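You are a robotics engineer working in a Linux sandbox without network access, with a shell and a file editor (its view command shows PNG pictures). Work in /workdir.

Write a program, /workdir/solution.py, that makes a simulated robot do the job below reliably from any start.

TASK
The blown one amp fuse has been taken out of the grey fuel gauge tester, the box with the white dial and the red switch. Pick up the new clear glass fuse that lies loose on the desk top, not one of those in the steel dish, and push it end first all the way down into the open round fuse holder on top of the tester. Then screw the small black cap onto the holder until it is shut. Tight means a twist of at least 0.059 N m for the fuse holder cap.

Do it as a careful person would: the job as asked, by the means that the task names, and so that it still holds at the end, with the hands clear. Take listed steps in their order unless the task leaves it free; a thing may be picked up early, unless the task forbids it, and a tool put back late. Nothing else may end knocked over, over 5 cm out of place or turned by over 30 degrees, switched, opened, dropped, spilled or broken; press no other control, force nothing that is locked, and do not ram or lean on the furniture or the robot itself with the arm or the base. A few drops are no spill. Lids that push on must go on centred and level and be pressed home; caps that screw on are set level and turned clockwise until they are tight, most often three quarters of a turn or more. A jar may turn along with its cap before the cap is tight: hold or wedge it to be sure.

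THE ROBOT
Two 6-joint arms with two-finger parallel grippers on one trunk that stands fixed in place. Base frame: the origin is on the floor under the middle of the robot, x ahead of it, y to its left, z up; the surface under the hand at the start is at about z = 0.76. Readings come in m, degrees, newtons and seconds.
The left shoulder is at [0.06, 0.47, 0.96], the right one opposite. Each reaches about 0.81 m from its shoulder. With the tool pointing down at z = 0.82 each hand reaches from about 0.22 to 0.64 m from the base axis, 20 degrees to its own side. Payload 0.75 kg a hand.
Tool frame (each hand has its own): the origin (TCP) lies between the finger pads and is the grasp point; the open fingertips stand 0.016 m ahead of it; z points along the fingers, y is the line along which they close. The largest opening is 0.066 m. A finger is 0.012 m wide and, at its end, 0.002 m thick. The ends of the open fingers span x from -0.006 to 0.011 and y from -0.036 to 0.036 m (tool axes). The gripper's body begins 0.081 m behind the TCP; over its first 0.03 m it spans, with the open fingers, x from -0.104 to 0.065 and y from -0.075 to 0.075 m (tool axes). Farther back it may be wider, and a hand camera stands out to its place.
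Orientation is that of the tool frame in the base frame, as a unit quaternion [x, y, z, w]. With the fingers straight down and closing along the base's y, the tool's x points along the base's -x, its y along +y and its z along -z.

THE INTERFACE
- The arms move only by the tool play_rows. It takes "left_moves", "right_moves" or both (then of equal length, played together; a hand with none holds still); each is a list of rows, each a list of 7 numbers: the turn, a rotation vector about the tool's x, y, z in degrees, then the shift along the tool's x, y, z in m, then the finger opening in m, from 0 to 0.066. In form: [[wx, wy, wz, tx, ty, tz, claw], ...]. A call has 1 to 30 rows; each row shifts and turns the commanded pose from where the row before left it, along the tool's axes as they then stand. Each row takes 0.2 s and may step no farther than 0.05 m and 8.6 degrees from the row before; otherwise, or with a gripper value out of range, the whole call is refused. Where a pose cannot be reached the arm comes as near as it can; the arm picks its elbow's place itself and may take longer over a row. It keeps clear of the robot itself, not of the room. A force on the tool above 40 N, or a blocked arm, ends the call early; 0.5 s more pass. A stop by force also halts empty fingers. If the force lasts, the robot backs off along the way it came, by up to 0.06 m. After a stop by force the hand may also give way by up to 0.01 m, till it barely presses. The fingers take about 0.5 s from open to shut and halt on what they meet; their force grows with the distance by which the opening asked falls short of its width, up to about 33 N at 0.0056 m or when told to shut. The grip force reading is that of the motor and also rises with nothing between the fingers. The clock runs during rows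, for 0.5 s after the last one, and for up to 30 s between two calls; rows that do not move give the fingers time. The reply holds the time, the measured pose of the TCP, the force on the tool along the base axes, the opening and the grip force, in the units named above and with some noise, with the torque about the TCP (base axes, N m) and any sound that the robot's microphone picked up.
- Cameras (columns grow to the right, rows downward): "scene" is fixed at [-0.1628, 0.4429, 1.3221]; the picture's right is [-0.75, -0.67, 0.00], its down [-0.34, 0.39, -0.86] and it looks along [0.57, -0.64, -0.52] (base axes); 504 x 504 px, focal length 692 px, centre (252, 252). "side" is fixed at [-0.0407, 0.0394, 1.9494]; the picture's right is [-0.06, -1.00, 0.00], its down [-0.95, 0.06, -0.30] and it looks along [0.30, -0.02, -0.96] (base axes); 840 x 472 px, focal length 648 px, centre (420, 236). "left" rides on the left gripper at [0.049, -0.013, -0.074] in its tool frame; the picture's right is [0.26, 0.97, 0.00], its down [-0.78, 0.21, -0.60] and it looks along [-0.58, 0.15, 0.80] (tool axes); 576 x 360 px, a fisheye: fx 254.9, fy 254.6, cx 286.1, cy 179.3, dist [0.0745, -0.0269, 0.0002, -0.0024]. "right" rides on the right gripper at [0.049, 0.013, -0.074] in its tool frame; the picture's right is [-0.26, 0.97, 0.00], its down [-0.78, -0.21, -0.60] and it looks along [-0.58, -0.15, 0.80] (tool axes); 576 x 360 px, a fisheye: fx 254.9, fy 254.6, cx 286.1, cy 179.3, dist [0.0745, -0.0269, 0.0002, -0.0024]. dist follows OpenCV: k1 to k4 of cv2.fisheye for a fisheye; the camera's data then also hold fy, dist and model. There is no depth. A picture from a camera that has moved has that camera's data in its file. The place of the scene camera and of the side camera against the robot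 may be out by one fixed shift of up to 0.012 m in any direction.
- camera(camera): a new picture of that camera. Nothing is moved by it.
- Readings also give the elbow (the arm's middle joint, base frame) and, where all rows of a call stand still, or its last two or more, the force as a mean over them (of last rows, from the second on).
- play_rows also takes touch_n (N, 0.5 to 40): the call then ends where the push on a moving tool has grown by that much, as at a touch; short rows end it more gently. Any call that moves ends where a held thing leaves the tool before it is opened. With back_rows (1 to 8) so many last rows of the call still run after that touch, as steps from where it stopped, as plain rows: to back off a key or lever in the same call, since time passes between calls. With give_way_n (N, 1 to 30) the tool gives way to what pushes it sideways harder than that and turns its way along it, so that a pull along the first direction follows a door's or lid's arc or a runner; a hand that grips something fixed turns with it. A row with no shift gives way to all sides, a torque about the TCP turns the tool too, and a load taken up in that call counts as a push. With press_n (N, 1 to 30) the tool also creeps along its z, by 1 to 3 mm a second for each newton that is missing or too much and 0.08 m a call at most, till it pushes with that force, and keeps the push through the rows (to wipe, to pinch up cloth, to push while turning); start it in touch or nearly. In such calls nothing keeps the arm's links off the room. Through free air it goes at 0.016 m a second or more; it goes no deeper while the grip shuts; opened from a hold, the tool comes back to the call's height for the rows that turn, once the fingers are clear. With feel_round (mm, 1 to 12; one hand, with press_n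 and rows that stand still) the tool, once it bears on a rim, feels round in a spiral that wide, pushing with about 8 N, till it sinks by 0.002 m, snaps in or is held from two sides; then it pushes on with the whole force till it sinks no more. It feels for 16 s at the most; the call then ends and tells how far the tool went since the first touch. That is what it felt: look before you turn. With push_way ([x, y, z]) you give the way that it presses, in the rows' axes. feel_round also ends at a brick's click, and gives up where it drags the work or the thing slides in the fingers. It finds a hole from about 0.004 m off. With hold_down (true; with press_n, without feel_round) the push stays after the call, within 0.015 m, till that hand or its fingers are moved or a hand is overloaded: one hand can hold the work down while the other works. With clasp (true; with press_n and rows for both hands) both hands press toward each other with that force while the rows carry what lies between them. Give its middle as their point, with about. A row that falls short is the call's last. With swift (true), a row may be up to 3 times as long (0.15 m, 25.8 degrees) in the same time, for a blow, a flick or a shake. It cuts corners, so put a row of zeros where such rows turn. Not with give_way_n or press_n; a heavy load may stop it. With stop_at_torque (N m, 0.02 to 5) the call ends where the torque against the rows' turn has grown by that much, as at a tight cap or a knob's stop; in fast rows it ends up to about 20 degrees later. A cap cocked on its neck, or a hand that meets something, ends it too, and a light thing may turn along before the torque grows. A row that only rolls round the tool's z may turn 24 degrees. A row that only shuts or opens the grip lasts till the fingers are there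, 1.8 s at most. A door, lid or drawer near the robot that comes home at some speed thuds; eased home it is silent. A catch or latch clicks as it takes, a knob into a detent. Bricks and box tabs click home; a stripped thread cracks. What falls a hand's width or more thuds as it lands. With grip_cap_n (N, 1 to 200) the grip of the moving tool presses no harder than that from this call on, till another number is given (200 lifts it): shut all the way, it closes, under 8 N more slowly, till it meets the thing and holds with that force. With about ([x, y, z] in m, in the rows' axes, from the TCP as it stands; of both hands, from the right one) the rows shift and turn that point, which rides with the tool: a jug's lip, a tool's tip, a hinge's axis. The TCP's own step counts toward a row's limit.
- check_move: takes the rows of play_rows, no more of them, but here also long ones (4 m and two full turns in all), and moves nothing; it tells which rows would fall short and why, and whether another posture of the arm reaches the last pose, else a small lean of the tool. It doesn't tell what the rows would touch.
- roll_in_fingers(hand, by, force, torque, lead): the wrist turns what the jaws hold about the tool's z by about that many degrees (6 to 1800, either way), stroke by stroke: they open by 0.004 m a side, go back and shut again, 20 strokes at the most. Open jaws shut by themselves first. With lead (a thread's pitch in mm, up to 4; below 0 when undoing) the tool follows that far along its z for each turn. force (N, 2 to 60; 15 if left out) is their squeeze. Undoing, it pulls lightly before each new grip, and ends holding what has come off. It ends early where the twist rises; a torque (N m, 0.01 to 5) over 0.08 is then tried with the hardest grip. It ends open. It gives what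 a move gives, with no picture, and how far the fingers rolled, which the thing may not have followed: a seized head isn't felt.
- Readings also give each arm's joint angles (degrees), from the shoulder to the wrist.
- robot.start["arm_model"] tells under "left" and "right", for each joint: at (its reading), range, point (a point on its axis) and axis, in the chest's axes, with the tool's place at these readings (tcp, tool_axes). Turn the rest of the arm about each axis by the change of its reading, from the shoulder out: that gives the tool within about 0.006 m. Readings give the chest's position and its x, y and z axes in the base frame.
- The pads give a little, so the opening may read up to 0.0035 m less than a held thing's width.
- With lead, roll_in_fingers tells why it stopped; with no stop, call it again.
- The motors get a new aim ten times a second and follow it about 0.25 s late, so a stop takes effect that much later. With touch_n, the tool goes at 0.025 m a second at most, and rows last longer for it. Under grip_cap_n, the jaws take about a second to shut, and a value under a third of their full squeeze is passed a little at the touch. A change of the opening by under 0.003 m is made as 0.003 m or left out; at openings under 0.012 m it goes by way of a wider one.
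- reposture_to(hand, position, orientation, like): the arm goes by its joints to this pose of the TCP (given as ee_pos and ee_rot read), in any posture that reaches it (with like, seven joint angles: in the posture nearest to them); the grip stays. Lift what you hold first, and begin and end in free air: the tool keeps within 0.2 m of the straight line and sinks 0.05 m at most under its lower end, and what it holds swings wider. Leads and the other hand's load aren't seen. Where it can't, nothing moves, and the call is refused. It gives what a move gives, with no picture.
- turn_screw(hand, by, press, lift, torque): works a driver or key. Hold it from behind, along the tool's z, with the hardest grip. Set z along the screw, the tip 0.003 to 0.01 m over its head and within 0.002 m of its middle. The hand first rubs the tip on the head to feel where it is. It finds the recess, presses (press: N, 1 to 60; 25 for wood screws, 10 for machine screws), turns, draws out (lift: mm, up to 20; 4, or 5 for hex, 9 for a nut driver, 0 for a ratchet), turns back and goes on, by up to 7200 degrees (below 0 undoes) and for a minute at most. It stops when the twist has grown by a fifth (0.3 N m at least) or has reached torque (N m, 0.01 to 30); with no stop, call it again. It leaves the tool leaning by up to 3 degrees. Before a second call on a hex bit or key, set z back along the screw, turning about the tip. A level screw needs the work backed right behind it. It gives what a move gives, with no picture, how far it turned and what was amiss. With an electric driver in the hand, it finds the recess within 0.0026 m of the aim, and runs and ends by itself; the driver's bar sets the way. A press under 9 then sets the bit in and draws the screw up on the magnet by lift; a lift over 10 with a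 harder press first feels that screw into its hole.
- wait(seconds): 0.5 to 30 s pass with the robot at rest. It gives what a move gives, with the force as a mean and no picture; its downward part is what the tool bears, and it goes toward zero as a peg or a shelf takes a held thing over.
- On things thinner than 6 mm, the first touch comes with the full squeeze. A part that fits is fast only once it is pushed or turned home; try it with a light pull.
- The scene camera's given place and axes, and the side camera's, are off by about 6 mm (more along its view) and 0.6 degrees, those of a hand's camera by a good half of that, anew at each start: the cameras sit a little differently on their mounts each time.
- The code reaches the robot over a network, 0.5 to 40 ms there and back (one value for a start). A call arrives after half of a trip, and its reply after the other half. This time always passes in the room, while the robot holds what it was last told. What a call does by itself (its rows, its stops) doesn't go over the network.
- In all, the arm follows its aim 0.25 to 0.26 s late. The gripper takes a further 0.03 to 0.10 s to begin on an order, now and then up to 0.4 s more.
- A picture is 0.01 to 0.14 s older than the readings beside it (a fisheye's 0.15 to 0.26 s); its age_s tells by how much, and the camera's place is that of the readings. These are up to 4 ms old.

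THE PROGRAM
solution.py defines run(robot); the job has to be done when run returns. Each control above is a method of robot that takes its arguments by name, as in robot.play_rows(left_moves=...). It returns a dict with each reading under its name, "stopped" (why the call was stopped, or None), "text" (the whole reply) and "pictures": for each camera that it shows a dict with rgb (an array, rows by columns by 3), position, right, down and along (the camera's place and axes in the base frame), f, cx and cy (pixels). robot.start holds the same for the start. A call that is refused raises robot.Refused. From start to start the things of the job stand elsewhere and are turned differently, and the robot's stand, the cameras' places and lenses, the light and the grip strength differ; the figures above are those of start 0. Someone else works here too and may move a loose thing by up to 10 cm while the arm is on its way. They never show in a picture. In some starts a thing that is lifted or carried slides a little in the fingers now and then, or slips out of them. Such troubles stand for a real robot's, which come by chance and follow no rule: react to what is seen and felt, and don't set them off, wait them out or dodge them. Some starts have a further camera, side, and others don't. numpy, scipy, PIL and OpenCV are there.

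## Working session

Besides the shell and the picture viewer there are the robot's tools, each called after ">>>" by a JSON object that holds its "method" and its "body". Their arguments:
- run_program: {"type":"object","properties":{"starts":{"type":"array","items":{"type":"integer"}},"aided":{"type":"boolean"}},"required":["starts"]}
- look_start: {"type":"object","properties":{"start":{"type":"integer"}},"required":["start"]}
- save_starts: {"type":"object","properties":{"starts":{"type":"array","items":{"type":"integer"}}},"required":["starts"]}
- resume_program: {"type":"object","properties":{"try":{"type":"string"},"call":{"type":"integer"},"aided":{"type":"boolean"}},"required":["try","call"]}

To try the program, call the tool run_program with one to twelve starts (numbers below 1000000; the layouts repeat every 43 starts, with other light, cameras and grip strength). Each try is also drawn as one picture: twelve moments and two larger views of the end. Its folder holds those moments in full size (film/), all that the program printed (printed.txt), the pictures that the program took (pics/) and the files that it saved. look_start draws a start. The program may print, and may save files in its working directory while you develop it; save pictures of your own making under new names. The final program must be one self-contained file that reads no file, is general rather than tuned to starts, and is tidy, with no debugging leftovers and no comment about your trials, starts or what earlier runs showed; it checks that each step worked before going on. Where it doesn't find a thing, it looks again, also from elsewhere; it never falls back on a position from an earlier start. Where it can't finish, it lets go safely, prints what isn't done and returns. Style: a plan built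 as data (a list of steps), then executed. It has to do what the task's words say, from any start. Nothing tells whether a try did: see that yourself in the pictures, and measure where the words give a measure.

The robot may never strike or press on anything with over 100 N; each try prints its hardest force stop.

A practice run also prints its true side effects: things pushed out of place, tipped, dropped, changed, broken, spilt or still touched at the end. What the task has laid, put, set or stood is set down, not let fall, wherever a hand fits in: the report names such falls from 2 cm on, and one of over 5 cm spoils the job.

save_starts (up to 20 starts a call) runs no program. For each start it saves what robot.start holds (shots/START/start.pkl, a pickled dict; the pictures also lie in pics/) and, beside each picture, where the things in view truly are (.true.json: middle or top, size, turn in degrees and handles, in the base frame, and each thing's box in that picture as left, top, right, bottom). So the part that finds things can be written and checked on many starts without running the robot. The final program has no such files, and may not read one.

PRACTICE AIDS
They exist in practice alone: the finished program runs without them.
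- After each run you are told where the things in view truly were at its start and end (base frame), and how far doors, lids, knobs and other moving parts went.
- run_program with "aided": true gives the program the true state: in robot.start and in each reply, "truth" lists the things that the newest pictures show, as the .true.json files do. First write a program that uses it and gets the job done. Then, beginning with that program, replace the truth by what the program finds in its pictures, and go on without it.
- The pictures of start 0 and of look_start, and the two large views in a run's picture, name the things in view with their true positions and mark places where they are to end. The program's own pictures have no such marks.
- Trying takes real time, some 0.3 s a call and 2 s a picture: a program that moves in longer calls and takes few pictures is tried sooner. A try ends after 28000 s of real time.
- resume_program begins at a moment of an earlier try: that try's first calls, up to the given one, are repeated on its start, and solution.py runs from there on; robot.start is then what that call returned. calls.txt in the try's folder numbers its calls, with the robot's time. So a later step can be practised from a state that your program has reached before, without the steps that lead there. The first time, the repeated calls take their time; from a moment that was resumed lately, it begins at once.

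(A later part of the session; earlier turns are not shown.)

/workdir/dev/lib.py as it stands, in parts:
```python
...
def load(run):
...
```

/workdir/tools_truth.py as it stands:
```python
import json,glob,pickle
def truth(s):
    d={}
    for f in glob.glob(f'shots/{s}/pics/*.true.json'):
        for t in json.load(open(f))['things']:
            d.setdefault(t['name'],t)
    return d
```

>>> {"method": "run_program", "body": {"starts": [180,172,182,193,199,200,195,198], "aided": true}}

```text
start 180: the program ran to its end; ended at 403 s after 361 calls; force stops 0; side effects: none; picture: runs/040_start180/film.png
truly, at the start (base frame, m): one amp fuse middle [0.37, -0.06, 0.763], turned -90.0 degrees; tester fuse holder top [0.35, 0.022, 0.794], turned -111.0 degrees; fuel gauge tester middle [0.395, 0.06, 0.795], turned -111.0 degrees; fuel gauge needle middle [0.401, 0.109, 0.812], turned to -0.0 degrees (shut 0.0, open 100.0); tester switch middle [0.364, 0.06, 0.814], turned to -10.0 degrees (shut -10.0, open 10.0); fuse holder cap middle [0.44, -0.08, 0.77], turned -90.0 degrees; tester battery middle [0.45, 0.087, 0.796], turned -111.0 degrees; test probe middle [0.514, 0.262, 0.768], turned 108.0 degrees; smoked five amp fuse middle [0.61, -0.088, 0.767], turned -90.0 degrees; five amp fuse middle [0.61, -0.064, 0.767], turned -85.0 degrees; fuse dish middle [0.61, -0.065, 0.77], turned -90.0 degrees; fifteen amp fuse middle [0.614, -0.076, 0.767], turned -95.0 degrees; test probe middle [0.54, 0.253, 0.768], turned 104.0 degrees; smoked one amp fuse middle [0.635, -0.07, 0.767], turned 0.0 degrees; red lead plug middle [0.628, 0.27, 0.797], turned -70.0 degrees; black lead plug middle [0.61, 0.302, 0.797], turned -70.0 degrees
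truly, at the end (base frame, m): one amp fuse middle [0.352, 0.02, 0.81], turned -157.0 degrees; tester fuse holder top [0.352, 0.02, 0.794], turned -110.0 degrees; fuel gauge tester middle [0.396, 0.06, 0.795], turned -110.0 degrees; fuel gauge needle middle [0.402, 0.108, 0.812], turned to -0.0 degrees (shut 0.0, open 100.0); test probe middle [0.514, 0.262, 0.768], turned 108.0 degrees; tester switch middle [0.366, 0.059, 0.814], turned to -10.0 degrees (shut -10.0, open 10.0); test probe middle [0.54, 0.253, 0.768], turned 104.0 degrees; fuse holder cap middle [0.352, 0.02, 0.821], turned 108.0 degrees; tester battery middle [0.452, 0.087, 0.796], turned -110.0 degrees; shop rag middle [0.558, -0.571, 0.771], its own corners [[0.585, -0.567, 0.761], [0.653, -0.624, 0.761], [0.55, -0.617, 0.771], [0.49, -0.55, 0.761]], 52% lying open
truly, parts that move: fuel gauge needle turns from 0 (shut) to 100 (open) degrees: -0 at the start, -0 to -0 on the way, -0 at the end; tester switch turns from -10 (shut) to 10 (open) degrees: -10 at the start, -10 to -10 on the way, -10 at the end; monitor power key slides from 0 (shut) to 1 (open) mm: -0 at the start, -0 to -0 on the way, -0 at the end
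conf r 1 0.381,-0.069; pick fuse r m0.62 y-1 l45; try slid 0.0; press 17.1; conf r 1 0.451,-0.091; pick cap r m0.94 y30 l15; try slid -0.0; try slid -0.0; press 2.7; the cap is tight: after 205 degrees the twist has risen by 0.23 N m

start 172: the program ran to its end; ended at 461 s after 418 calls; force stops 0; side effects: none; picture: runs/040_start172/film.png
truly, at the start (base frame, m): one amp fuse middle [0.37, -0.06, 0.763], turned -90.0 degrees; tester fuse holder top [0.288, 0.033, 0.794], turned -102.0 degrees; fuel gauge tester middle [0.327, 0.078, 0.795], turned -102.0 degrees; fuel gauge needle middle [0.327, 0.127, 0.812], turned to -0.0 degrees (shut 0.0, open 100.0); fuse holder cap middle [0.44, -0.08, 0.77], turned -90.0 degrees; tester switch middle [0.297, 0.073, 0.814], turned to -10.0 degrees (shut -10.0, open 10.0); tester battery middle [0.378, 0.113, 0.796], turned -102.0 degrees; smoked five amp fuse middle [0.61, -0.088, 0.767], turned -90.0 degrees; five amp fuse middle [0.61, -0.064, 0.767], turned -85.0 degrees; fuse dish middle [0.61, -0.065, 0.77], turned -90.0 degrees; fifteen amp fuse middle [0.614, -0.076, 0.767], turned -95.0 degrees; test probe middle [0.514, 0.262, 0.768], turned 108.0 degrees; test probe middle [0.54, 0.253, 0.768], turned 104.0 degrees; smoked one amp fuse middle [0.635, -0.07, 0.767], turned 0.0 degrees; red lead plug middle [0.628, 0.27, 0.797], turned -70.0 degrees; black lead plug middle [0.61, 0.302, 0.797], turned -70.0 degrees
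truly, at the end (base frame, m): one amp fuse middle [0.289, 0.031, 0.81], turned 142.0 degrees; tester fuse holder top [0.288, 0.031, 0.794], turned -102.0 degrees; fuel gauge tester middle [0.327, 0.076, 0.795], turned -102.0 degrees; fuel gauge needle middle [0.326, 0.125, 0.812], turned to -0.0 degrees (shut 0.0, open 100.0); tester switch middle [0.297, 0.071, 0.814], turned to -10.0 degrees (shut -10.0, open 10.0); tester battery middle [0.378, 0.111, 0.796], turned -102.0 degrees; fuse holder cap middle [0.288, 0.031, 0.821], turned 110.0 degrees; test probe middle [0.514, 0.262, 0.768], turned 108.0 degrees; test probe middle [0.54, 0.253, 0.768], turned 104.0 degrees; shop rag middle [0.558, -0.571, 0.771], its own corners [[0.585, -0.567, 0.761], [0.653, -0.624, 0.761], [0.55, -0.617, 0.771], [0.49, -0.55, 0.761]], 52% lying open
truly, parts that move: fuel gauge needle turns from 0 (shut) to 100 (open) degrees: -0 at the start, -0 to -0 on the way, -0 at the end; tester switch turns from -10 (shut) to 10 (open) degrees: -10 at the start, -10 to -10 on the way, -10 at the end; monitor power key slides from 0 (shut) to 1 (open) mm: -0 at the start, -0 to -0 on the way, -0 at the end; multimeter dial turns from 0 (shut) to 135 (open) degrees: 0 at the start, 0 to 0 on the way, 0 at the end; soldering iron power key slides from 0 (shut) to 1 (open) mm: -0 at the start, -0 to -0 on the way, -0 at the end
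conf r 1 0.373,-0.066; pick fuse r m1.05 y269 l0; put 0.34,-0.06; conf l 1 0.341,-0.047; pick fuse l m0.42 y346 l45; try; press 15.4; conf r 1 0.444,-0.087; pick cap r m0.94 y30 l15; try slid -0.0; press 1.6; the cap is tight: after 190 degrees the twist has risen by 0.21 N m

start 182: the program ran to its end; ended at 456 s after 409 calls; force stops 0; side effects: none; picture: runs/040_start182/film.png
truly, at the start (base frame, m): one amp fuse middle [0.42, -0.06, 0.763], turned -90.0 degrees; tester fuse holder top [0.408, 0.092, 0.794], turned 88.0 degrees; fuel gauge tester middle [0.378, 0.041, 0.795], turned 88.0 degrees; tester switch middle [0.406, 0.052, 0.814], turned to -10.0 degrees (shut -10.0, open 10.0); tester battery middle [0.333, -0.002, 0.796], turned 88.0 degrees; fuel gauge needle middle [0.387, -0.007, 0.812], turned to -0.0 degrees (shut 0.0, open 100.0); fuse holder cap middle [0.49, -0.08, 0.77], turned -90.0 degrees; test probe middle [0.564, 0.262, 0.768], turned 108.0 degrees
truly, at the end (base frame, m): one amp fuse middle [0.409, 0.093, 0.81], turned -26.0 degrees; tester fuse holder top [0.409, 0.093, 0.794], turned 88.0 degrees; fuel gauge tester middle [0.379, 0.042, 0.795], turned 88.0 degrees; fuse holder cap middle [0.409, 0.093, 0.821], turned 107.0 degrees; test probe middle [0.564, 0.262, 0.768], turned 108.0 degrees
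truly, parts that move: tester switch turns from -10 (shut) to 10 (open) degrees: -10 at the start, -10 to -10 on the way, -10 at the end; fuel gauge needle turns from 0 (shut) to 100 (open) degrees: -0 at the start, -0 to -0 on the way, 0 at the end; monitor power key slides from 0 (shut) to 1 (open) mm: -0 at the start, -0 to -0 on the way, -0 at the end; soldering iron power key slides from 0 (shut) to 1 (open) mm: -0 at the start, -0 to -0 on the way, -0 at the end
conf r 1 0.420,-0.057; pick fuse r m0.91 y91 l15; put 0.42,-0.09; conf r 1 0.423,-0.087; pick fuse r m0.77 y104 l45; try; press -6.9; press 15.9; conf r 1 0.490,-0.076; pick cap r m0.55 y0 l30; try slid -0.0; press 2.1; the cap is tight: after 185 degrees the twist has risen by 0.16 N m

start 193: the program ran to its end; ended at 584 s after 531 calls; force stops 0; side effects: none; picture: runs/040_start193/film.png
truly, at the start (base frame, m): one amp fuse middle [0.42, -0.01, 0.763], turned -90.0 degrees; tester fuse holder top [0.437, 0.122, 0.794], turned 16.0 degrees; fuel gauge tester middle [0.379, 0.135, 0.795], turned 16.0 degrees; tester switch middle [0.398, 0.111, 0.814], turned to -10.0 degrees (shut -10.0, open 10.0); tester battery middle [0.324, 0.163, 0.796], turned 16.0 degrees; fuel gauge needle middle [0.336, 0.111, 0.812], turned to -0.0 degrees (shut 0.0, open 100.0); test probe middle [0.564, 0.312, 0.768], turned 108.0 degrees; test probe middle [0.59, 0.303, 0.768], turned 104.0 degrees; black lead plug middle [0.66, 0.352, 0.797], turned -70.0 degrees; red lead plug middle [0.678, 0.32, 0.797], turned -70.0 degrees; fuse holder cap middle [0.49, -0.03, 0.77], turned -90.0 degrees; multimeter dial middle [0.713, 0.355, 0.801], turned to 0.0 degrees (shut 0.0, open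 135.0); multimeter middle [0.728, 0.36, 0.78], turned -70.0 degrees; test lead middle [0.717, 0.369, 0.764]; test lead middle [0.737, 0.366, 0.766]; five amp fuse middle [0.66, -0.014, 0.767], turned -85.0 degrees
truly, at the end (base frame, m): one amp fuse middle [0.437, 0.122, 0.81], turned 147.0 degrees; tester fuse holder top [0.437, 0.122, 0.794], turned 16.0 degrees; fuel gauge tester middle [0.379, 0.135, 0.795], turned 16.0 degrees; tester battery middle [0.324, 0.163, 0.796], turned 16.0 degrees; fuel gauge needle middle [0.336, 0.111, 0.812], turned to 0.0 degrees (shut 0.0, open 100.0); tester switch middle [0.398, 0.111, 0.814], turned to -10.0 degrees (shut -10.0, open 10.0); fuse holder cap middle [0.437, 0.122, 0.821], turned 149.0 degrees; test probe middle [0.564, 0.312, 0.768], turned 108.0 degrees
truly, parts that move: tester switch turns from -10 (shut) to 10 (open) degrees: -10 at the start, -10 to -10 on the way, -10 at the end; fuel gauge needle turns from 0 (shut) to 100 (open) degrees: -0 at the start, -0 to -0 on the way, 0 at the end; multimeter dial turns from 0 (shut) to 135 (open) degrees: 0 at the start, 0 to 0 on the way, 0 at the end; monitor power key slides from 0 (shut) to 1 (open) mm: -0 at the start, -0 to -0 on the way, -0 at the end; soldering iron power key slides from 0 (shut) to 1 (open) mm: -0 at the start, -0 to -0 on the way, -0 at the end
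conf r 1 0.413,-0.010; pick fuse r m0.71 y90 l15; put 0.37,-0.01; conf l 1 0.386,-0.004; pick fuse l m0.80 y346 l45; try slid 0.0; try slid 0.0; press 15.7; conf r 1 0.483,-0.030; pick cap r m0.61 y30 l30; put 0.39,0.01; conf l 1 0.404,0.018; pick cap l m0.91 y300 l15; try slid -0.0; press -2.9; the cap is tight: after 180 degrees the twist has risen by 0.22 N m

start 199: the program ran to its end; ended at 576 s after 537 calls; force stops 1, the hardest at 41 N; side effects: none; picture: runs/040_start199/film.png
truly, at the start (base frame, m): one amp fuse middle [0.37, -0.06, 0.763], turned -90.0 degrees; tester fuse holder top [0.433, 0.184, 0.794], turned 63.0 degrees; fuel gauge tester middle [0.385, 0.151, 0.795], turned 63.0 degrees; tester switch middle [0.415, 0.148, 0.814], turned to -10.0 degrees (shut -10.0, open 10.0); fuel gauge needle middle [0.373, 0.103, 0.812], turned to -0.0 degrees (shut 0.0, open 100.0); tester battery middle [0.326, 0.129, 0.796], turned 63.0 degrees; fuse holder cap middle [0.44, -0.08, 0.77], turned -90.0 degrees; test probe middle [0.514, 0.262, 0.768], turned 108.0 degrees; test probe middle [0.54, 0.253, 0.768], turned 104.0 degrees; black lead plug middle [0.61, 0.302, 0.797], turned -70.0 degrees; red lead plug middle [0.628, 0.27, 0.797], turned -70.0 degrees; smoked five amp fuse middle [0.61, -0.088, 0.767], turned -90.0 degrees; five amp fuse middle [0.61, -0.064, 0.767], turned -85.0 degrees; fuse dish middle [0.61, -0.065, 0.77], turned -90.0 degrees; fifteen amp fuse middle [0.614, -0.076, 0.767], turned -95.0 degrees; multimeter dial middle [0.663, 0.305, 0.801], turned to 0.0 degrees (shut 0.0, open 135.0)
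truly, at the end (base frame, m): one amp fuse middle [0.437, 0.183, 0.81], turned -54.0 degrees; tester fuse holder top [0.437, 0.183, 0.794], turned 63.0 degrees; fuel gauge tester middle [0.388, 0.15, 0.795], turned 63.0 degrees; fuse holder cap middle [0.437, 0.183, 0.821], turned 137.0 degrees; tester switch middle [0.418, 0.147, 0.814], turned to -10.0 degrees (shut -10.0, open 10.0); tester battery middle [0.329, 0.129, 0.796], turned 63.0 degrees; test probe middle [0.514, 0.262, 0.768], turned 108.0 degrees; fuel gauge needle middle [0.376, 0.102, 0.812], turned to 0.0 degrees (shut 0.0, open 100.0); test probe middle [0.54, 0.253, 0.768], turned 104.0 degrees; black lead plug middle [0.61, 0.302, 0.797], turned -70.0 degrees
truly, parts that move: tester switch turns from -10 (shut) to 10 (open) degrees: -10 at the start, -10 to -10 on the way, -10 at the end; fuel gauge needle turns from 0 (shut) to 100 (open) degrees: -0 at the start, -0 to -0 on the way, 0 at the end; multimeter dial turns from 0 (shut) to 135 (open) degrees: 0 at the start, 0 to 0 on the way, 0 at the end; soldering iron power key slides from 0 (shut) to 1 (open) mm: -0 at the start, -0 to -0 on the way, -0 at the end; monitor power key slides from 0 (shut) to 1 (open) mm: -0 at the start, -0 to -0 on the way, -0 at the end
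conf r 1 0.364,-0.056; pick fuse r m1.04 y270 l0; put 0.35,-0.02; conf l 1 0.384,-0.014; trouble, trying to put the fuse into the holder: the left arm was stopped: stopped in row 1 (left hand): the force on the tool passed its limit at 41 N (the readings are from after the stop); the commanded pose is now the measured one
conf l 1 0.385,-0.014; pick fuse l m0.90 y345 l45; try slid -0.0; press 17.3; conf r 1 0.435,-0.074; pick cap r m0.94 y60 l15; put 0.37,-0.00; conf l 1 0.403,0.007; pick cap l m0.84 y300 l15; try; press 1.9; the cap is tight: after 190 degrees the twist has risen by 0.16 N m

start 200: the program ran to its end; ended at 544 s after 486 calls; force stops 0; side effects: none; picture: runs/040_start200/film.png
truly, at the start (base frame, m): one amp fuse middle [0.37, -0.16, 0.763], turned -90.0 degrees; tester fuse holder top [0.447, 0.154, 0.794], turned 97.0 degrees; fuel gauge tester middle [0.425, 0.099, 0.795], turned 97.0 degrees; fuse holder cap middle [0.44, -0.18, 0.77], turned -90.0 degrees; fuel gauge needle middle [0.441, 0.052, 0.812], turned to -0.0 degrees (shut 0.0, open 100.0); tester battery middle [0.388, 0.049, 0.796], turned 97.0 degrees; five amp fuse middle [0.61, -0.164, 0.767], turned -85.0 degrees; smoked five amp fuse middle [0.61, -0.188, 0.767], turned -90.0 degrees; fuse dish middle [0.61, -0.165, 0.77], turned -90.0 degrees; fifteen amp fuse middle [0.614, -0.176, 0.767], turned -95.0 degrees; tester switch middle [0.452, 0.113, 0.814], turned to -10.0 degrees (shut -10.0, open 10.0); smoked one amp fuse middle [0.635, -0.17, 0.767], turned 0.0 degrees; soldering iron middle [0.721, -0.33, 0.8], turned 0.0 degrees; test probe middle [0.514, 0.162, 0.768], turned 108.0 degrees; test probe middle [0.539, 0.153, 0.768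], turned 104.0 degrees; soldering iron stand middle [0.73, -0.33, 0.785], turned 0.0 degrees
truly, at the end (base frame, m): tester fuse holder top [0.446, 0.154, 0.794], turned 97.0 degrees; fuel gauge tester middle [0.424, 0.099, 0.795], turned 97.0 degrees; fuse holder cap middle [0.446, 0.154, 0.821], turned 56.0 degrees; tester switch middle [0.451, 0.114, 0.814], turned to -10.0 degrees (shut -10.0, open 10.0)
truly, parts that move: fuel gauge needle turns from 0 (shut) to 100 (open) degrees: -0 at the start, -0 to -0 on the way, 0 at the end; tester switch turns from -10 (shut) to 10 (open) degrees: -10 at the start, -10 to -10 on the way, -10 at the end; multimeter dial turns from 0 (shut) to 135 (open) degrees: 0 at the start, 0 to 0 on the way, 0 at the end; soldering iron power key slides from 0 (shut) to 1 (open) mm: -0 at the start, -0 to -0 on the way, -0 at the end; monitor screen turns from -4 (shut) to 14 (open) degrees: 0 at the start, 0 to 0 on the way, 0 at the end; monitor power key slides from 0 (shut) to 1 (open) mm: -0 at the start, -0 to -0 on the way, -0 at the end
conf r 1 0.374,-0.161; pick fuse r m1.05 y90 l0; put 0.29,-0.06; conf l 1 0.275,-0.070; pick fuse l m0.92 y254 l45; try slid -0.0; press 16.4; conf r 1 0.444,-0.181; pick cap r m1.05 y120 l0; put 0.35,-0.02; conf l 1 0.337,-0.030; pick cap l m0.87 y300 l15; try slid -0.0; press 1.2; the cap is tight: after 225 degrees the twist has risen by 0.16 N m

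start 195: the program ran to its end; ended at 536 s after 506 calls; force stops 0; side effects: none; picture: runs/040_start195/film.png
truly, at the start (base frame, m): one amp fuse middle [0.42, -0.11, 0.763], turned -90.0 degrees; tester fuse holder top [0.391, 0.162, 0.794], turned 132.0 degrees; fuel gauge tester middle [0.404, 0.104, 0.795], turned 132.0 degrees; fuse holder cap middle [0.49, -0.13, 0.77], turned -90.0 degrees; tester battery middle [0.402, 0.042, 0.796], turned 132.0 degrees; fuel gauge needle middle [0.444, 0.076, 0.812], turned to -0.0 degrees (shut 0.0, open 100.0); tester switch middle [0.418, 0.131, 0.814], turned to -10.0 degrees (shut -10.0, open 10.0); smoked five amp fuse middle [0.66, -0.138, 0.767], turned -90.0 degrees; five amp fuse middle [0.66, -0.114, 0.767], turned -85.0 degrees; fuse dish middle [0.66, -0.115, 0.77], turned -90.0 degrees; fifteen amp fuse middle [0.664, -0.126, 0.767], turned -95.0 degrees; smoked one amp fuse middle [0.685, -0.12, 0.767], turned 0.0 degrees; soldering iron power key middle [0.742, -0.281, 0.809], slid to -0.0 (shut 0.0, open 0.001); soldering iron middle [0.771, -0.28, 0.8], turned 0.0 degrees; monitor power key middle [0.79, -0.087, 0.842], slid to -0.0 (shut 0.0, open 0.001); test probe middle [0.564, 0.212, 0.768], turned 108.0 degrees
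truly, at the end (base frame, m): one amp fuse middle [0.391, 0.161, 0.81], turned 107.0 degrees; tester fuse holder top [0.391, 0.161, 0.794], turned 129.0 degrees; fuel gauge tester middle [0.401, 0.102, 0.795], turned 129.0 degrees; fuse holder cap middle [0.391, 0.161, 0.821], turned -32.0 degrees; tester switch middle [0.416, 0.129, 0.814], turned to -10.0 degrees (shut -10.0, open 10.0); fuel gauge needle middle [0.44, 0.072, 0.812], turned to 0.0 degrees (shut 0.0, open 100.0)
truly, parts that move: fuel gauge needle turns from 0 (shut) to 100 (open) degrees: -0 at the start, -0 to -0 on the way, 0 at the end; tester switch turns from -10 (shut) to 10 (open) degrees: -10 at the start, -10 to -10 on the way, -10 at the end; soldering iron power key slides from 0 (shut) to 1 (open) mm: -0 at the start, -0 to -0 on the way, -0 at the end; monitor power key slides from 0 (shut) to 1 (open) mm: -0 at the start, -0 to -0 on the way, -0 at the end; multimeter dial turns from 0 (shut) to 135 (open) degrees: 0 at the start, 0 to 0 on the way, 0 at the end
conf r 1 0.407,-0.105; pick fuse r m1.05 y0 l0; put 0.35,-0.02; conf l 1 0.350,-0.029; pick fuse l m0.88 y343 l45; try slid 0.0; try slid 0.0; press 16.4; conf r 1 0.478,-0.124; pick cap r m0.93 y30 l15; put 0.35,-0.02; conf l 1 0.352,-0.029; pick cap l m0.82 y300 l15; try; press 2.2; the cap is tight: after 180 degrees the twist has risen by 0.31 N m

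start 198: the program ran to its end; ended at 378 s after 383 calls; force stops 0; side effects: none; picture: runs/040_start198/film.png
truly, at the start (base frame, m): one amp fuse middle [0.339, 0.255, 0.763], turned -45.0 degrees; tester fuse holder top [0.33, 0.314, 0.794], turned 45.0 degrees; fuel gauge tester middle [0.273, 0.298, 0.795], turned 45.0 degrees; fuel gauge needle middle [0.247, 0.256, 0.812], turned to -0.0 degrees (shut 0.0, open 100.0); tester switch middle [0.301, 0.286, 0.814], turned to -10.0 degrees (shut -10.0, open 10.0); monitor screen middle [0.498, 0.742, 0.981], turned to 0.0 degrees (shut -4.0, open 14.0); tester battery middle [0.211, 0.297, 0.796], turned 45.0 degrees; fuse holder cap middle [0.403, 0.29, 0.77], turned -45.0 degrees; fuse dish middle [0.513, 0.421, 0.77], turned -45.0 degrees; fifteen amp fuse middle [0.523, 0.416, 0.767], turned -50.0 degrees; smoked one amp fuse middle [0.534, 0.435, 0.767], turned 45.0 degrees; smoked five amp fuse middle [0.529, 0.405, 0.767], turned -45.0 degrees; red lead plug middle [0.289, 0.671, 0.797], turned -25.0 degrees; test probe middle [0.238, 0.596, 0.768], turned 149.0 degrees; black lead plug middle [0.253, 0.68, 0.797], turned -25.0 degrees; test probe middle [0.213, 0.584, 0.768], turned 153.0 degrees
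truly, at the end (base frame, m): one amp fuse middle [0.332, 0.314, 0.81], turned -93.0 degrees; tester fuse holder top [0.332, 0.314, 0.794], turned 45.0 degrees; fuel gauge tester middle [0.275, 0.298, 0.795], turned 45.0 degrees; fuse holder cap middle [0.332, 0.314, 0.821], turned 129.0 degrees; tester switch middle [0.303, 0.285, 0.814], turned to -10.0 degrees (shut -10.0, open 10.0); fuel gauge needle middle [0.249, 0.256, 0.812], turned to 0.0 degrees (shut 0.0, open 100.0); tester battery middle [0.213, 0.296, 0.796], turned 45.0 degrees; test probe middle [0.213, 0.584, 0.768], turned 153.0 degrees; test probe middle [0.238, 0.596, 0.768], turned 149.0 degrees; five amp fuse middle [0.512, 0.422, 0.767], turned -40.0 degrees; fuse dish middle [0.513, 0.421, 0.77], turned -45.0 degrees; fifteen amp fuse middle [0.523, 0.416, 0.767], turned -50.0 degrees; smoked five amp fuse middle [0.529, 0.405, 0.767], turned -45.0 degrees; smoked one amp fuse middle [0.534, 0.435, 0.767], turned 45.0 degrees; monitor screen middle [0.498, 0.742, 0.981], turned to 0.0 degrees (shut -4.0, open 14.0); keyboard tray middle [0.261, 0.431, 0.648], slid to 0.0 (shut 0.0, open 0.28)
truly, parts that move: fuel gauge needle turns from 0 (shut) to 100 (open) degrees: -0 at the start, -0 to -0 on the way, 0 at the end; tester switch turns from -10 (shut) to 10 (open) degrees: -10 at the start, -10 to -10 on the way, -10 at the end; monitor screen turns from -4 (shut) to 14 (open) degrees: 0 at the start, 0 to 0 on the way, 0 at the end; multimeter dial turns from 0 (shut) to 135 (open) degrees: 0 at the start, 0 to 0 on the way, 0 at the end; soldering iron power key slides from 0 (shut) to 1 (open) mm: -0 at the start, -0 to -0 on the way, -0 at the end; monitor power key slides from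 0 (shut) to 1 (open) mm: -0 at the start, -0 to -0 on the way, -0 at the end; keyboard tray slides from 0 (shut) to 280 (open) mm: 0 at the start, 0 to 0 on the way, 0 at the end
conf l 1 0.330,0.247; pick fuse l m0.93 y313 l0; put 0.34,0.24; conf l 1 0.338,0.235; pick fuse l m0.98 y60 l45; try; press 16.7; conf l 1 0.394,0.281; pick cap l m0.91 y90 l15; try slid -0.0; try; press 1.6; the cap is tight: after 210 degrees the twist has risen by 0.19 N m
```

```bash
cd /workdir && cat parts/50_arm.py && cat > /tmp/s.py <<'E'
exec(open('dev/lib.py').read())
D,V,A=load('040_start199')
L=[e for e in D['log'] if e['call']!='note']
for i,e in enumerate(L):
    if e['rep'].get('stopped'):
        for f in L[i-7:i+5]:
            r=f['rep']; print(f['n'],f['call'],f['who'][:5],len(f['kw'].get('left_moves',[])),np.array(r.get('left_ee_pos',0)),np.array(r.get('left_contact_force',0)),np.array(r.get('left_joint angles',0)),r.get('stopped'))
E
python3 /tmp/s.py
```

```text
# ---------------------------------------------------------------- an arm

def edges(corners):
    """The corners of a convex body and points on the lines between them."""
    return np.unique([a + share * (b - a) for a, b in product(corners, corners) for share in (0, 0.25, 0.5)], axis=0)


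def shell(low, high):
    """Points on the faces of a block, 6 apart or less."""
    points = np.array(list(product(*[np.linspace(a, b, (b - a + 11) // 6) for a, b in zip(low, high)])))
    return points[((points == low) | (points == high)).any(1)]


FINGER = np.array([[8.6, 0, 16], [-1.8, 0, 16], [8.6, 2, 16], [-1.8, 2, 16], [19, 33, -40], [-15, 33, -40],
                   [20, 0, -66], [-16, 0, -66], [20, 36, -66], [-16, 36, -66]]) * MM
FINGER_SKIN = edges(FINGER)[edges(FINGER)[:, 2] > -0.045]
# the fingers' rail, the camera and the bracket opposite it, as blocks between two corners
HAND_SKIN = np.concatenate([shell(low, high) for low, high in (
    ((-30, -75, -111), (30, 75, -81)), ((35, -30, -120), (65, 30, -68)),
    ((-104, -30, -111), (-44, 30, -81)), ((-130, -30, -135), (-115, 30, -120)))]) * MM


def fingers(points, opening):
    return [(points + [0, opening / 2, 0]) * [1, side, 1] for side in (1, -1)]


def hand_skin(position, axes, opening):
    return np.concatenate([HAND_SKIN, *fingers(FINGER_SKIN, opening)]) @ axes.T + position


class Arm:
    """Moves one arm. Poses are true ones: the readings corrected by what the calibration has found."""

    # doubt about the joints' zeros, the links' sag, and the camera's turn and shift on its mount
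    SPREAD = np.r_[np.array([1.5, 0.8, 1, 2.5, 2, 2.5]) * DEG, 0.03, 0.06, 0.06, [0.3 * DEG] * 3, [3 * MM] * 3]
    READING_NOISE = np.r_[[0.1 * MM] * 3, [0.06 * DEG] * 3]

    def __init__(self, robot, hand):
        self.robot, self.hand = robot, hand
        self.model = Kinematics(hand, robot.start)
        self.faults = np.zeros(len(self.SPREAD))
        self.note(robot.start)
        self.aim, self.claw, self.load = self.joints, min(self.opening, WIDE_OPEN), 0.0
        view, (position, axes) = View(robot.start["pictures"][hand]), self.model.pose(self.joints)
        self.mount = (view.position - position) @ axes, axes.T @ view.axes

    def note(self, reply):
        self.reply = reply
        self.opening, self.push = reply[self.hand + "_opening"], reply[self.hand + "_contact_force"][2]
        coarse = self.model.from_reading(reply[self.hand + "_joint angles"])
        (position, axes), slopes = self.model.pose(coarse), self.model.slopes(coarse) / self.READING_NOISE
        turned = Rotation.from_quat(reply[self.hand + "_ee_rot"]).as_matrix()
        errors = np.r_[reply[self.hand + "_ee_pos"] - position, turn_between(axes, turned)] / self.READING_NOISE
        self.joints = coarse + np.linalg.solve(slopes @ slopes.T + np.eye(6) / (0.04 * DEG) ** 2, slopes @ errors)

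    def bend(self, joints, faults):
        return faults[:6] + np.r_[0, 0, faults[6:9] * self.model.levers(joints), 0]

    def pose(self, joints=None):
        joints = self.joints if joints is None else joints
        return self.model.pose(joints + self.bend(joints, self.faults))

    def posture(self, position, axes, near=None, stretch=False):
        """Readings at which the tool truly has a pose."""
        joints = self.model.joints(position, axes, near, stretch)
        return None if joints is None else joints - self.bend(joints, self.faults)

    def ease(self, joints):
        """How far a posture stays from the joints' stops, a stretched or folded elbow and a straight wrist."""
        if joints is None:
            return -1.0
        stops = np.minimum(joints - self.model.limits[:, 0], self.model.limits[:, 1] - joints)
        return min(stops.min(), joints[2] - 26 * DEG, 142 * DEG - joints[2], abs(joints[4]) - 8 * DEG)

    def camera(self, joints, faults):
        position, axes = self.model.pose(joints + self.bend(joints, faults))
        return position + axes @ (self.mount[0] + faults[12:]), axes @ turn(faults[9:12]) @ self.mount[1]

    def view(self, picture, joints, opening):
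        """A picture of the hand's camera, placed at a posture and with the fingers marked."""
        view = View(picture)
        view.position, view.axes = self.camera(joints, self.faults)
        position, axes = self.pose(joints)
        for finger in fingers(FINGER, opening):
            view.hide(finger @ axes.T + position, 2)
        return view

    def look(self):
        self.note(self.robot.wait(seconds=0.5))
        return self.view(self.robot.camera(camera=self.hand)["pictures"][self.hand], self.joints, self.opening)

    def would_see(self, joints, points):
        return self.view(self.robot.start["pictures"][self.hand], joints, self.claw).sample(points)[1]

    def play(self, postures):
        """Plays a row for each posture. Rows are steps from the robot's own aim, of which self.aim is a copy."""
        poses = [self.model.pose(joints) for joints in [self.aim, *postures]]
        rows = [np.r_[turn_between(a, b) @ a / DEG, (q - p) @ a, self.claw].tolist()
                for (p, a), (q, b) in zip(poses, poses[1:])]
        reply = self.robot.play_rows(**{self.hand + "_moves": rows})
        self.note(reply)
        self.aim = self.joints
        if reply["stopped"]:
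            raise Stopped(f"the {self.hand} arm was stopped: {reply['stopped']}")
        if "out of reach" in reply["text"]:
            position, orientation, like = (reply[self.hand + key] for key in ("_ee_pos", "_ee_rot", "_joint angles"))
            self.note(self.robot.reposture_to(hand=self.hand, position=position, orientation=orientation, like=like))
            raise Short(f"the {self.hand} arm fell short")
        self.aim = postures[-1]

    def follow(self, postures):
        """Passes through postures, in steps and calls no longer than the robot takes."""
        path = [self.aim]
        for goal in postures:
            (p, a), (q, b) = self.model.pose(path[-1]), self.model.pose(goal)
            steps = int(max(np.linalg.norm(q - p) / 0.04, np.linalg.norm(turn_between(a, b)) / (8 * DEG))) + 1
            path.extend(np.linspace(path[-1], goal, steps + 1)[1:])
        for first in range(1, len(path), 30):
            self.play(path[first:first + 30])

    def sweep(self, route, pace):
        """Follows a route of postures, a function of 0 to 1, in rows of about equal length."""
        shares = np.linspace(0, 1, 61)
        postures = np.array([route(share) for share in shares])
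        poses = [self.model.pose(joints) for joints in postures]
        cost = np.cumsum([0] + [max(np.linalg.norm(q - p) / 0.025, np.linalg.norm(turn_between(a, b)) / (7 * DEG),
                                    np.abs(change).max() / (9 * DEG), 1e-6)
                                for (p, a), (q, b), change in zip(poses, poses[1:], np.diff(postures, axis=0))])
        steps = np.interp(np.linspace(0, cost[-1], int(cost[-1] / pace) + 2)[1:], cost, shares)
        self.follow([route(share) for share in steps])

    def headroom(self, joints):
        return hand_skin(*self.pose(joints), self.claw)[:, 2].min()

    def arc(self, start, goal):
        """A route by the joints that keeps the hand, and what hangs from it, over the tester."""
        least = min(self.headroom(start), self.headroom(goal), SAFE_Z + self.load) - 2 * MM
        for rise in np.arange(0, 40, 2) * DEG:
            def route(share):
                return start + (goal - start) * share - [0, rise * 4 * share * (1 - share), 0, 0, 0, 0]
            if all(self.headroom(route(share)) > least for share in np.linspace(0.05, 0.95, 19)):
                break
        return route

    def travel(self, goal):
        """Goes to a posture, or as near as the robot allows.

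        Friction alone can trip the force stop of an outstretched arm; it then goes on slowly.
        """
        for pace in (1.0, 0.5):
            try:
                return self.sweep(self.arc(self.aim, goal), pace)
            except Short:
                continue
            except Stopped:
                if pace < 1 or self.joints[2] > 65 * DEG or "force" not in self.reply["stopped"]:
                    raise

    def glide(self, position, axes, stride=0.006, unwind=False):
        """Moves the aim straight on by as much as the hand is short of a pose.

        With unwind the shoulder, which friction holds far longer than the other joints, first gets its lead.
        """
        start, (now, turned), base = self.joints, self.pose(), self.aim.copy()
        twist = turn_between(turned, axes)
        rows = int(max(np.linalg.norm(position - now) / stride, np.linalg.norm(twist) / (5 * DEG))) + 1
        changes = [self.posture(now + share * (position - now), turn(share * twist) @ turned, start, True) - start
                   for share in np.arange(1, rows + 1) / rows]
        outreach = flat(self.model.links(start)[1] - self.model.shoulder)
        if unwind and changes[-1][1] > 0:
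            base[1] = max(base[1], start[1] + 0.9 * DEG * outreach)
        elif unwind:
            base[1] = min(base[1], start[1] - 3.4 * DEG * outreach)
        self.follow([base] * unwind + [base + change for change in changes])

    def lift(self, height):
        position, axes = self.pose()
        self.glide(position + height * UP, axes, 0.008, unwind=True)

    def aloft(self, position, axes):
        """A position at a safe height over a pose, drawn in toward the shoulder as far as the reach demands."""
        position = position + max(SAFE_Z + self.load - hand_skin(position, axes, self.claw)[:, 2].min(), 0) * UP
        inward = heading(bearing(self.model.shoulder - position))
        for _ in range(40):
            joints = self.posture(position, axes)
            if joints is not None and joints[2] > 36 * DEG:
                break
            position = position + 5 * MM * inward
        return position

    def approach(self, position, axes):
        """Comes to a pose from above."""
        self.travel(self.posture(self.aloft(position, axes), axes, stretch=True))
        self.glide(position, axes, 0.015)

    def withdraw(self):
        """Draws the hand straight up out of its work, and on to a safe height."""
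        if self.headroom(self.joints) < SAFE_Z - 0.01:
            for _ in range(3):
                self.lift(0.01)
            position, axes = self.pose()
            self.glide(self.aloft(position, axes), axes, 0.015)

    def lead(self):
        """How far the aim lies under the hand, which tells how hard the hand presses."""
        return self.pose()[0][2] - self.pose(self.aim)[0][2]

    def shift(self, step):
        """Moves the aim without turning it, which shakes the hand least."""
        position, axes = self.model.pose(self.aim)
        self.follow([self.model.joints(position + step, axes, self.aim, True)])

    def where(self, point):
        position, axes = self.pose()
        return position + axes @ point

    def lower(self, point, goal, axes, gate, patience=2.5 * MM):
        """Lets a point of the tool down a plumb line to a goal, feeling for a touch from the height gate on.

        Returns False if the hand comes to bear on something before.
        """
        self.glide(at_height(goal, max(gate + 0.02, self.where(point)[2] - 0.012)) - axes @ point, axes, unwind=True)
        leads, last = [], np.inf
        for _ in range(70):
            now = self.where(point)
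            above, off = now[2] - gate, goal - now
            if off[2] > -0.5 * MM:
                return True
            if len(leads) > 3 and self.lead() > np.median(leads) + 4 * patience:
                return False
            if above > 2 * MM or len(leads) < 3:
                leads.append(self.lead())
            elif self.lead() > max(leads[-8:]) + patience:
                return False
            share = 0.4 if above > 2 * MM else 0.3 * (now[2] < last - 0.5 * MM)
            self.shift(at_height(share * off, -np.clip(0.13 * above, 1.4 * MM, 5 * MM)))
            last = now[2]
        raise Setback(f"the {self.hand} hand does not come down")

    def grip(self, opening):
        self.claw = min(opening, WIDE_OPEN)
        self.play([self.aim] * 2)

    def park(self):
        waist = self.aim[0] / 2
        self.travel(self.model.joints(self.model.shoulder + 0.22 * heading(waist) + 0.12 * UP, tool_axes(waist)))


183 play_rows ['play', 'follow', 'shift', 'lower', 'pick'] 1 [0.36 0.   0.78] [ 0.9 -4.6  5.1] [ 68.6  45.3   0.   87.5 -61.5  40.5 106.7] None
184 play_rows ['play', 'follow', 'shift', 'lower', 'pick'] 1 [0.37 0.   0.78] [-0.1 -4.   4.9] [ 68.6  45.4   0.   87.5 -61.7  40.3 106.8] None
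185 play_rows ['play', 'follow', 'shift', 'lower', 'pick'] 1 [0.37 0.   0.77] [ 0.  -3.9  4. ] [ 68.5  45.6   0.   87.5 -61.8  40.2 107.2] None
186 play_rows ['play', 'follow', 'shift', 'lower', 'pick'] 1 [0.36 0.   0.77] [-1.9  1.8  6.7] [ 68.5  45.8   0.   87.5 -61.9  40.2 107.2] None
187 play_rows ['play', 'follow', 'shift', 'lower', 'pick'] 1 [0.37 0.   0.77] [-1.5 -0.4  8.3] [ 68.6  45.8   0.   87.5 -62.1  40.2 107.5] None
188 play_rows ['play', 'follow', 'shift', 'lower', 'pick'] 1 [0.37 0.   0.77] [-3.7  3.7  9.4] [ 68.6  45.8   0.   87.6 -62.2  40.2 107.5] None
189 play_rows ['play', 'follow', 'shift', 'lower', 'pick'] 1 [0.37 0.   0.77] [-5.1  7.  12.4] [ 68.6  45.8   0.   87.6 -62.4  40.2 107.7] None
190 play_rows ['play', 'grip', 'pick', 'new', 'fetch'] 2 [0.37 0.01 0.77] [ 1.3 -3.7 -0.5] [ 68.5  45.9   0.   87.6 -62.8  40.4 107.8] stopped in row 1 (left hand): the force on the tool passed its limit at 41 N (the readings are from after the stop); the commanded pose is now the measured one
191 play_rows ['play', 'grip', 'let_go', 'recover', 'trouble_with'] 2 [0.37 0.01 0.77] [ 2.8 -6.4 -1.6] [ 68.4  45.8   0.   87.7 -62.9  40.5 108.1] None
192 play_rows ['play', 'follow', 'glide', 'lift', 'withdraw'] 3 [0.37 0.01 0.78] [ 4.6 -6.6 -9.4] [ 68.5  44.5   0.   87.7 -61.2  40.8 106.2] None
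193 play_rows ['play', 'follow', 'glide', 'lift', 'withdraw'] 3 [0.37 0.   0.79] [  8.1 -14.3 -10.5] [ 68.5  43.2   0.   87.7 -60.2  41.3 105. ] None
194 play_rows ['play', 'follow', 'glide', 'lift', 'withdraw'] 3 [0.37 0.   0.8 ] [  6.7 -16.5  -8.7] [ 68.5  41.8   0.   87.9 -58.8  41.6 103. ] None
```

```bash
cd /workdir && cat > /tmp/s.py <<'E'
exec(open('dev/lib.py').read())
np.set_printoptions(precision=1,suppress=True,linewidth=200)
for f in sorted(glob.glob('runs/03[459]*/log.pkl')+glob.glob('runs/040*/log.pkl')):
    D=pickle.load(open(f,'rb')); L=[e for e in D['log'] if e['call']!='note']
    for i,e in enumerate(L):
        if e['who'][:3]==['play','grip','pick']:
            h='left' if 'left_moves' in e['kw'] else 'right'; a,b=L[i-1]['rep'],e['rep']
            if a[h+'_opening']>0.024 and a[h+'_opening']<0.04: continue
            R=Rotation.from_quat(a[h+'_ee_rot']).as_matrix(); lean=np.degrees(np.arccos(-R[2,2]))
            fa,fb=np.array(a[h+'_contact_force']),np.array(b[h+'_contact_force']); d=(np.array(b[h+'_ee_pos'])-a[h+'_ee_pos'])*1000
            print(f[5:17],h[0],f'lean{lean:3.0f} op {a[h+"_opening"]*1000:.0f}->{b[h+"_opening"]*1000:.1f} Fz {fa[2]:5.1f}->{fb[2]:5.1f} Fy {fa@R[:,1]:5.1f}->{fb@R[:,1]:5.1f} dy {d@R[:,1]:4.1f} dz {d[2]:4.1f}', 'STOP' if b['stopped'] else '')
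E
python3 /tmp/s.py; grep -l "passed its limit" runs/0[23]*/printed.txt
```

```text
034_start100 r lean 48 op 20->4.6 Fz  10.6-> 11.2 Fy  -6.6->-13.6 dy  0.8 dz -0.1 
034_start108 r lean 12 op 46->30.9 Fz  11.1->  9.7 Fy   7.6-> 11.1 dy  0.8 dz  0.1 
034_start108 r lean 44 op 20->4.8 Fz  12.6-> 10.4 Fy   9.7->  3.0 dy  0.6 dz  0.1 
034_start108 r lean 44 op 20->4.9 Fz  10.8-> 10.8 Fy   6.4-> 10.1 dy -0.0 dz  0.0 
034_start113 r lean  2 op 45->30.9 Fz  15.1-> 12.5 Fy  -7.1->-10.6 dy  1.6 dz -0.2 
034_start113 l lean 42 op 21->4.6 Fz  10.8-> 10.4 Fy  11.6-> 11.9 dy  0.2 dz  0.1 
034_start86/ r lean  2 op 20->4.8 Fz  14.0-> 12.6 Fy  -1.7->  1.8 dy  0.1 dz  0.0 
034_start86/ r lean 43 op 20->4.8 Fz  12.0-> 12.5 Fy  -8.9->-10.8 dy  0.2 dz  0.0 
034_start92/ r lean 45 op 20->5.0 Fz   9.5-> 10.3 Fy  -8.0->-11.5 dy  1.0 dz  0.0 
034_start94/ r lean 43 op 21->4.9 Fz  15.5-> 11.7 Fy -12.8-> -6.0 dy  0.4 dz -0.3 
034_start95/ r lean 45 op 22->4.9 Fz  11.1-> 11.0 Fy   0.5-> -0.8 dy -2.0 dz -0.1 
034_start96/ r lean 14 op 45->30.9 Fz  11.6->  9.9 Fy  -1.0->  3.4 dy -0.2 dz  0.2 
034_start96/ r lean 45 op 19->4.8 Fz  13.0->  9.2 Fy   9.6->  9.9 dy -1.6 dz  0.0 
035_start102 r lean 48 op 20->4.9 Fz  11.8-> 10.5 Fy  -0.7-> -4.2 dy -0.6 dz -0.2 
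035_start103 r lean 47 op 21->4.8 Fz   9.4->  8.3 Fy  -9.3-> -9.5 dy  1.5 dz  0.1 
035_start107 r lean 16 op 46->31.0 Fz   8.4->  8.6 Fy  -5.4-> -2.4 dy -0.1 dz  0.0 
035_start107 l lean 44 op 20->5.0 Fz   7.7->  8.6 Fy   2.9->  3.6 dy  0.3 dz  0.0 
035_start109 r lean  3 op 19->4.8 Fz  14.1-> 13.0 Fy  -6.2-> -7.4 dy  1.6 dz  0.2 
035_start109 l lean 46 op 19->4.8 Fz  11.8-> 12.8 Fy  15.1-> 15.2 dy -2.6 dz -0.2 
035_start112 l lean  3 op 46->31.0 Fz  19.3-> 18.9 Fy  -3.0->  0.6 dy  2.4 dz  0.3 
035_start112 l lean 46 op 20->4.7 Fz  15.3-> 14.4 Fy  13.7-> 11.8 dy -1.0 dz  0.1 
035_start114 r lean  1 op 45->31.0 Fz  16.3-> 14.9 Fy  12.0->  9.2 dy -2.1 dz  0.0 
035_start114 l lean 43 op 20->5.0 Fz  10.8->  9.6 Fy -11.3->-13.4 dy  1.8 dz  0.0 
035_start115 r lean 43 op 20->4.8 Fz  13.0-> 10.4 Fy  -3.4-> -3.0 dy  1.4 dz  0.0 
035_start87/ r lean 44 op 21->4.8 Fz   9.5->  9.7 Fy   2.0->  2.1 dy -1.5 dz -0.2 
035_start91/ r lean 45 op 20->4.8 Fz   8.9->  9.9 Fy   0.0-> -2.4 dy  1.6 dz  0.0 
035_start99/ r lean 45 op 20->4.8 Fz  10.8->  9.7 Fy  -2.3-> -5.0 dy  1.1 dz  0.0 
039_start137 r lean 43 op 20->4.8 Fz  10.2->  9.9 Fy -10.1-> -6.4 dy  1.4 dz -0.1 
040_start172 r lean  2 op 45->31.1 Fz  13.1-> 10.4 Fy  -8.0->-13.7 dy  0.3 dz  0.1 
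040_start172 l lean 44 op 22->4.9 Fz  14.7-> 12.6 Fy  16.4-> 13.2 dy  0.8 dz -0.1 
040_start180 r lean 43 op 21->4.8 Fz  13.5-> 13.3 Fy -13.7->-14.8 dy  0.3 dz  0.0 
040_start182 r lean 13 op 46->30.8 Fz   8.4->  8.9 Fy   1.2-> -4.7 dy -0.1 dz  0.0 
040_start182 r lean 45 op 21->4.8 Fz   7.7->  8.0 Fy   3.3->  5.1 dy  0.1 dz  0.0 
040_start193 r lean 17 op 46->30.8 Fz   9.3->  7.8 Fy  -1.3->  1.3 dy  1.2 dz  0.0 
040_start193 l lean 44 op 21->4.9 Fz  10.8-> 12.2 Fy   3.5->  6.8 dy  1.5 dz  0.0 
040_start195 r lean  3 op 20->4.8 Fz  12.1-> 12.8 Fy   5.1->  3.3 dy -1.0 dz  0.0 
040_start195 l lean 47 op 20->4.8 Fz   7.9->  9.0 Fy   6.6->  5.5 dy -0.2 dz  0.0 
040_start198 l lean  3 op 46->30.8 Fz  19.1-> 15.2 Fy   0.5-> -1.6 dy -1.8 dz  0.3 
040_start198 l lean 46 op 21->4.8 Fz  14.5-> 14.9 Fy  13.8->  5.4 dy -0.2 dz -0.1 
040_start199 r lean  2 op 46->31.0 Fz  11.3-> 10.9 Fy  -4.7-> -6.1 dy -2.5 dz  0.0 
040_start199 l lean 42 op 21->10.4 Fz  12.4-> -0.5 Fy   5.9-> -3.4 dy  1.4 dz  0.0 STOP
040_start199 l lean 42 op 21->4.7 Fz  10.0->  8.4 Fy   2.4->  0.6 dy  0.7 dz  0.0 
040_start200 r lean  1 op 45->30.7 Fz  17.7-> 14.7 Fy  15.4-> 12.6 dy -3.4 dz -0.2 
040_start200 l lean 43 op 20->4.8 Fz  14.6-> 12.5 Fy -12.2->-14.6 dy  0.9 dz  0.1 
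runs/023_start26/printed.txt
runs/023_start7/printed.txt
runs/023_start9/printed.txt
runs/029_start50/printed.txt
runs/031_start66/printed.txt
```

```bash
cd /workdir && cat > solution.py <<'E'
import numpy as np
from scipy.spatial.transform import Rotation
RELIEF=0.0
def run(robot):
    r=robot.start
    def show(t,r): print(t,r['left_ee_pos'],r['left_contact_force'],r['left_opening'],r.get('stopped'))
    show('start',r)
    R=Rotation.from_quat(r['left_ee_rot']).as_matrix()
    if RELIEF:
        r=robot.play_rows(left_moves=[[0,0,0,*(np.array([0,0,RELIEF])@R).tolist(),0.0203]]); show('relief',r)
    r=robot.play_rows(left_moves=[[0,0,0,0,0,0,0.0]]*2); show('grip',r)
E
sed -n 186,192p runs/040_start199/calls.txt
```

```text
186 228.2 s play_rows
187 228.9 s play_rows
188 229.6 s play_rows
189 230.4 s play_rows
190 231.1 s play_rows
191 232.2 s play_rows
192 233.3 s play_rows
```

>>> {"method": "resume_program", "body": {"try": "040_start199", "call": 189, "aided": true}}

```text
start 199: the program ran to its end; ended at 231 s after 1 calls; force stops 1, the hardest at 41 N; side effects: none; picture: runs/041_start199/film.png
truly, at the start (base frame, m): one amp fuse middle [0.37, -0.06, 0.763], turned -90.0 degrees; tester fuse holder top [0.433, 0.184, 0.794], turned 63.0 degrees; fuel gauge tester middle [0.385, 0.151, 0.795], turned 63.0 degrees; tester switch middle [0.415, 0.148, 0.814], turned to -10.0 degrees (shut -10.0, open 10.0); fuel gauge needle middle [0.373, 0.103, 0.812], turned to -0.0 degrees (shut 0.0, open 100.0); tester battery middle [0.326, 0.129, 0.796], turned 63.0 degrees; fuse holder cap middle [0.44, -0.08, 0.77], turned -90.0 degrees; test probe middle [0.514, 0.262, 0.768], turned 108.0 degrees; test probe middle [0.54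, 0.253, 0.768], turned 104.0 degrees; black lead plug middle [0.61, 0.302, 0.797], turned -70.0 degrees; red lead plug middle [0.628, 0.27, 0.797], turned -70.0 degrees; smoked five amp fuse middle [0.61, -0.088, 0.767], turned -90.0 degrees; five amp fuse middle [0.61, -0.064, 0.767], turned -85.0 degrees; fuse dish middle [0.61, -0.065, 0.77], turned -90.0 degrees; fifteen amp fuse middle [0.614, -0.076, 0.767], turned -95.0 degrees; multimeter dial middle [0.663, 0.305, 0.801], turned to 0.0 degrees (shut 0.0, open 135.0)
truly, at the end (base frame, m): one amp fuse middle [0.357, -0.027, 0.763], turned 72.0 degrees; tester fuse holder top [0.433, 0.184, 0.794], turned 63.0 degrees; fuel gauge tester middle [0.385, 0.151, 0.795], turned 63.0 degrees; fuse holder cap middle [0.44, -0.08, 0.77], turned -90.0 degrees; fuel gauge needle middle [0.373, 0.103, 0.812], turned to -0.0 degrees (shut 0.0, open 100.0); tester battery middle [0.326, 0.129, 0.796], turned 63.0 degrees; tester switch middle [0.415, 0.148, 0.814], turned to -10.0 degrees (shut -10.0, open 10.0); five amp fuse middle [0.61, -0.064, 0.767], turned -85.0 degrees; fuse dish middle [0.61, -0.065, 0.77], turned -90.0 degrees; smoked five amp fuse middle [0.61, -0.088, 0.767], turned -90.0 degrees; fifteen amp fuse middle [0.614, -0.076, 0.767], turned -95.0 degrees; smoked one amp fuse middle [0.635, -0.07, 0.767], turned 0.0 degrees; test probe middle [0.514, 0.262, 0.768], turned 108.0 degrees; test probe middle [0.54, 0.253, 0.768], turned 104.0 degrees; soldering iron middle [0.721, -0.23, 0.8], turned 0.0 degrees; red lead plug middle [0.628, 0.27, 0.797], turned -70.0 degrees
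truly, parts that move: tester switch turns from -10 (shut) to 10 (open) degrees: -10 at the start, -10 to -10 on the way, -10 at the end; fuel gauge needle turns from 0 (shut) to 100 (open) degrees: -0 at the start, -0 to -0 on the way, -0 at the end; multimeter dial turns from 0 (shut) to 135 (open) degrees: 0 at the start, 0 to 0 on the way, 0 at the end
start [0.3652, 0.0046, 0.7722] [-4.1, 7.4, 11.9] 0.0209 None
grip [0.3664, 0.0058, 0.7721] [1.7, -3.2, -0.3] 0.0104 stopped in row 1 (left hand): the force on the tool passed its limit at 41 N (the readings are from after the stop); the commanded pose is now the measured one
```

```bash
cd /workdir && sed -i 's/^RELIEF=0.0/RELIEF=0.003/' solution.py
```

```text
(no output)
```

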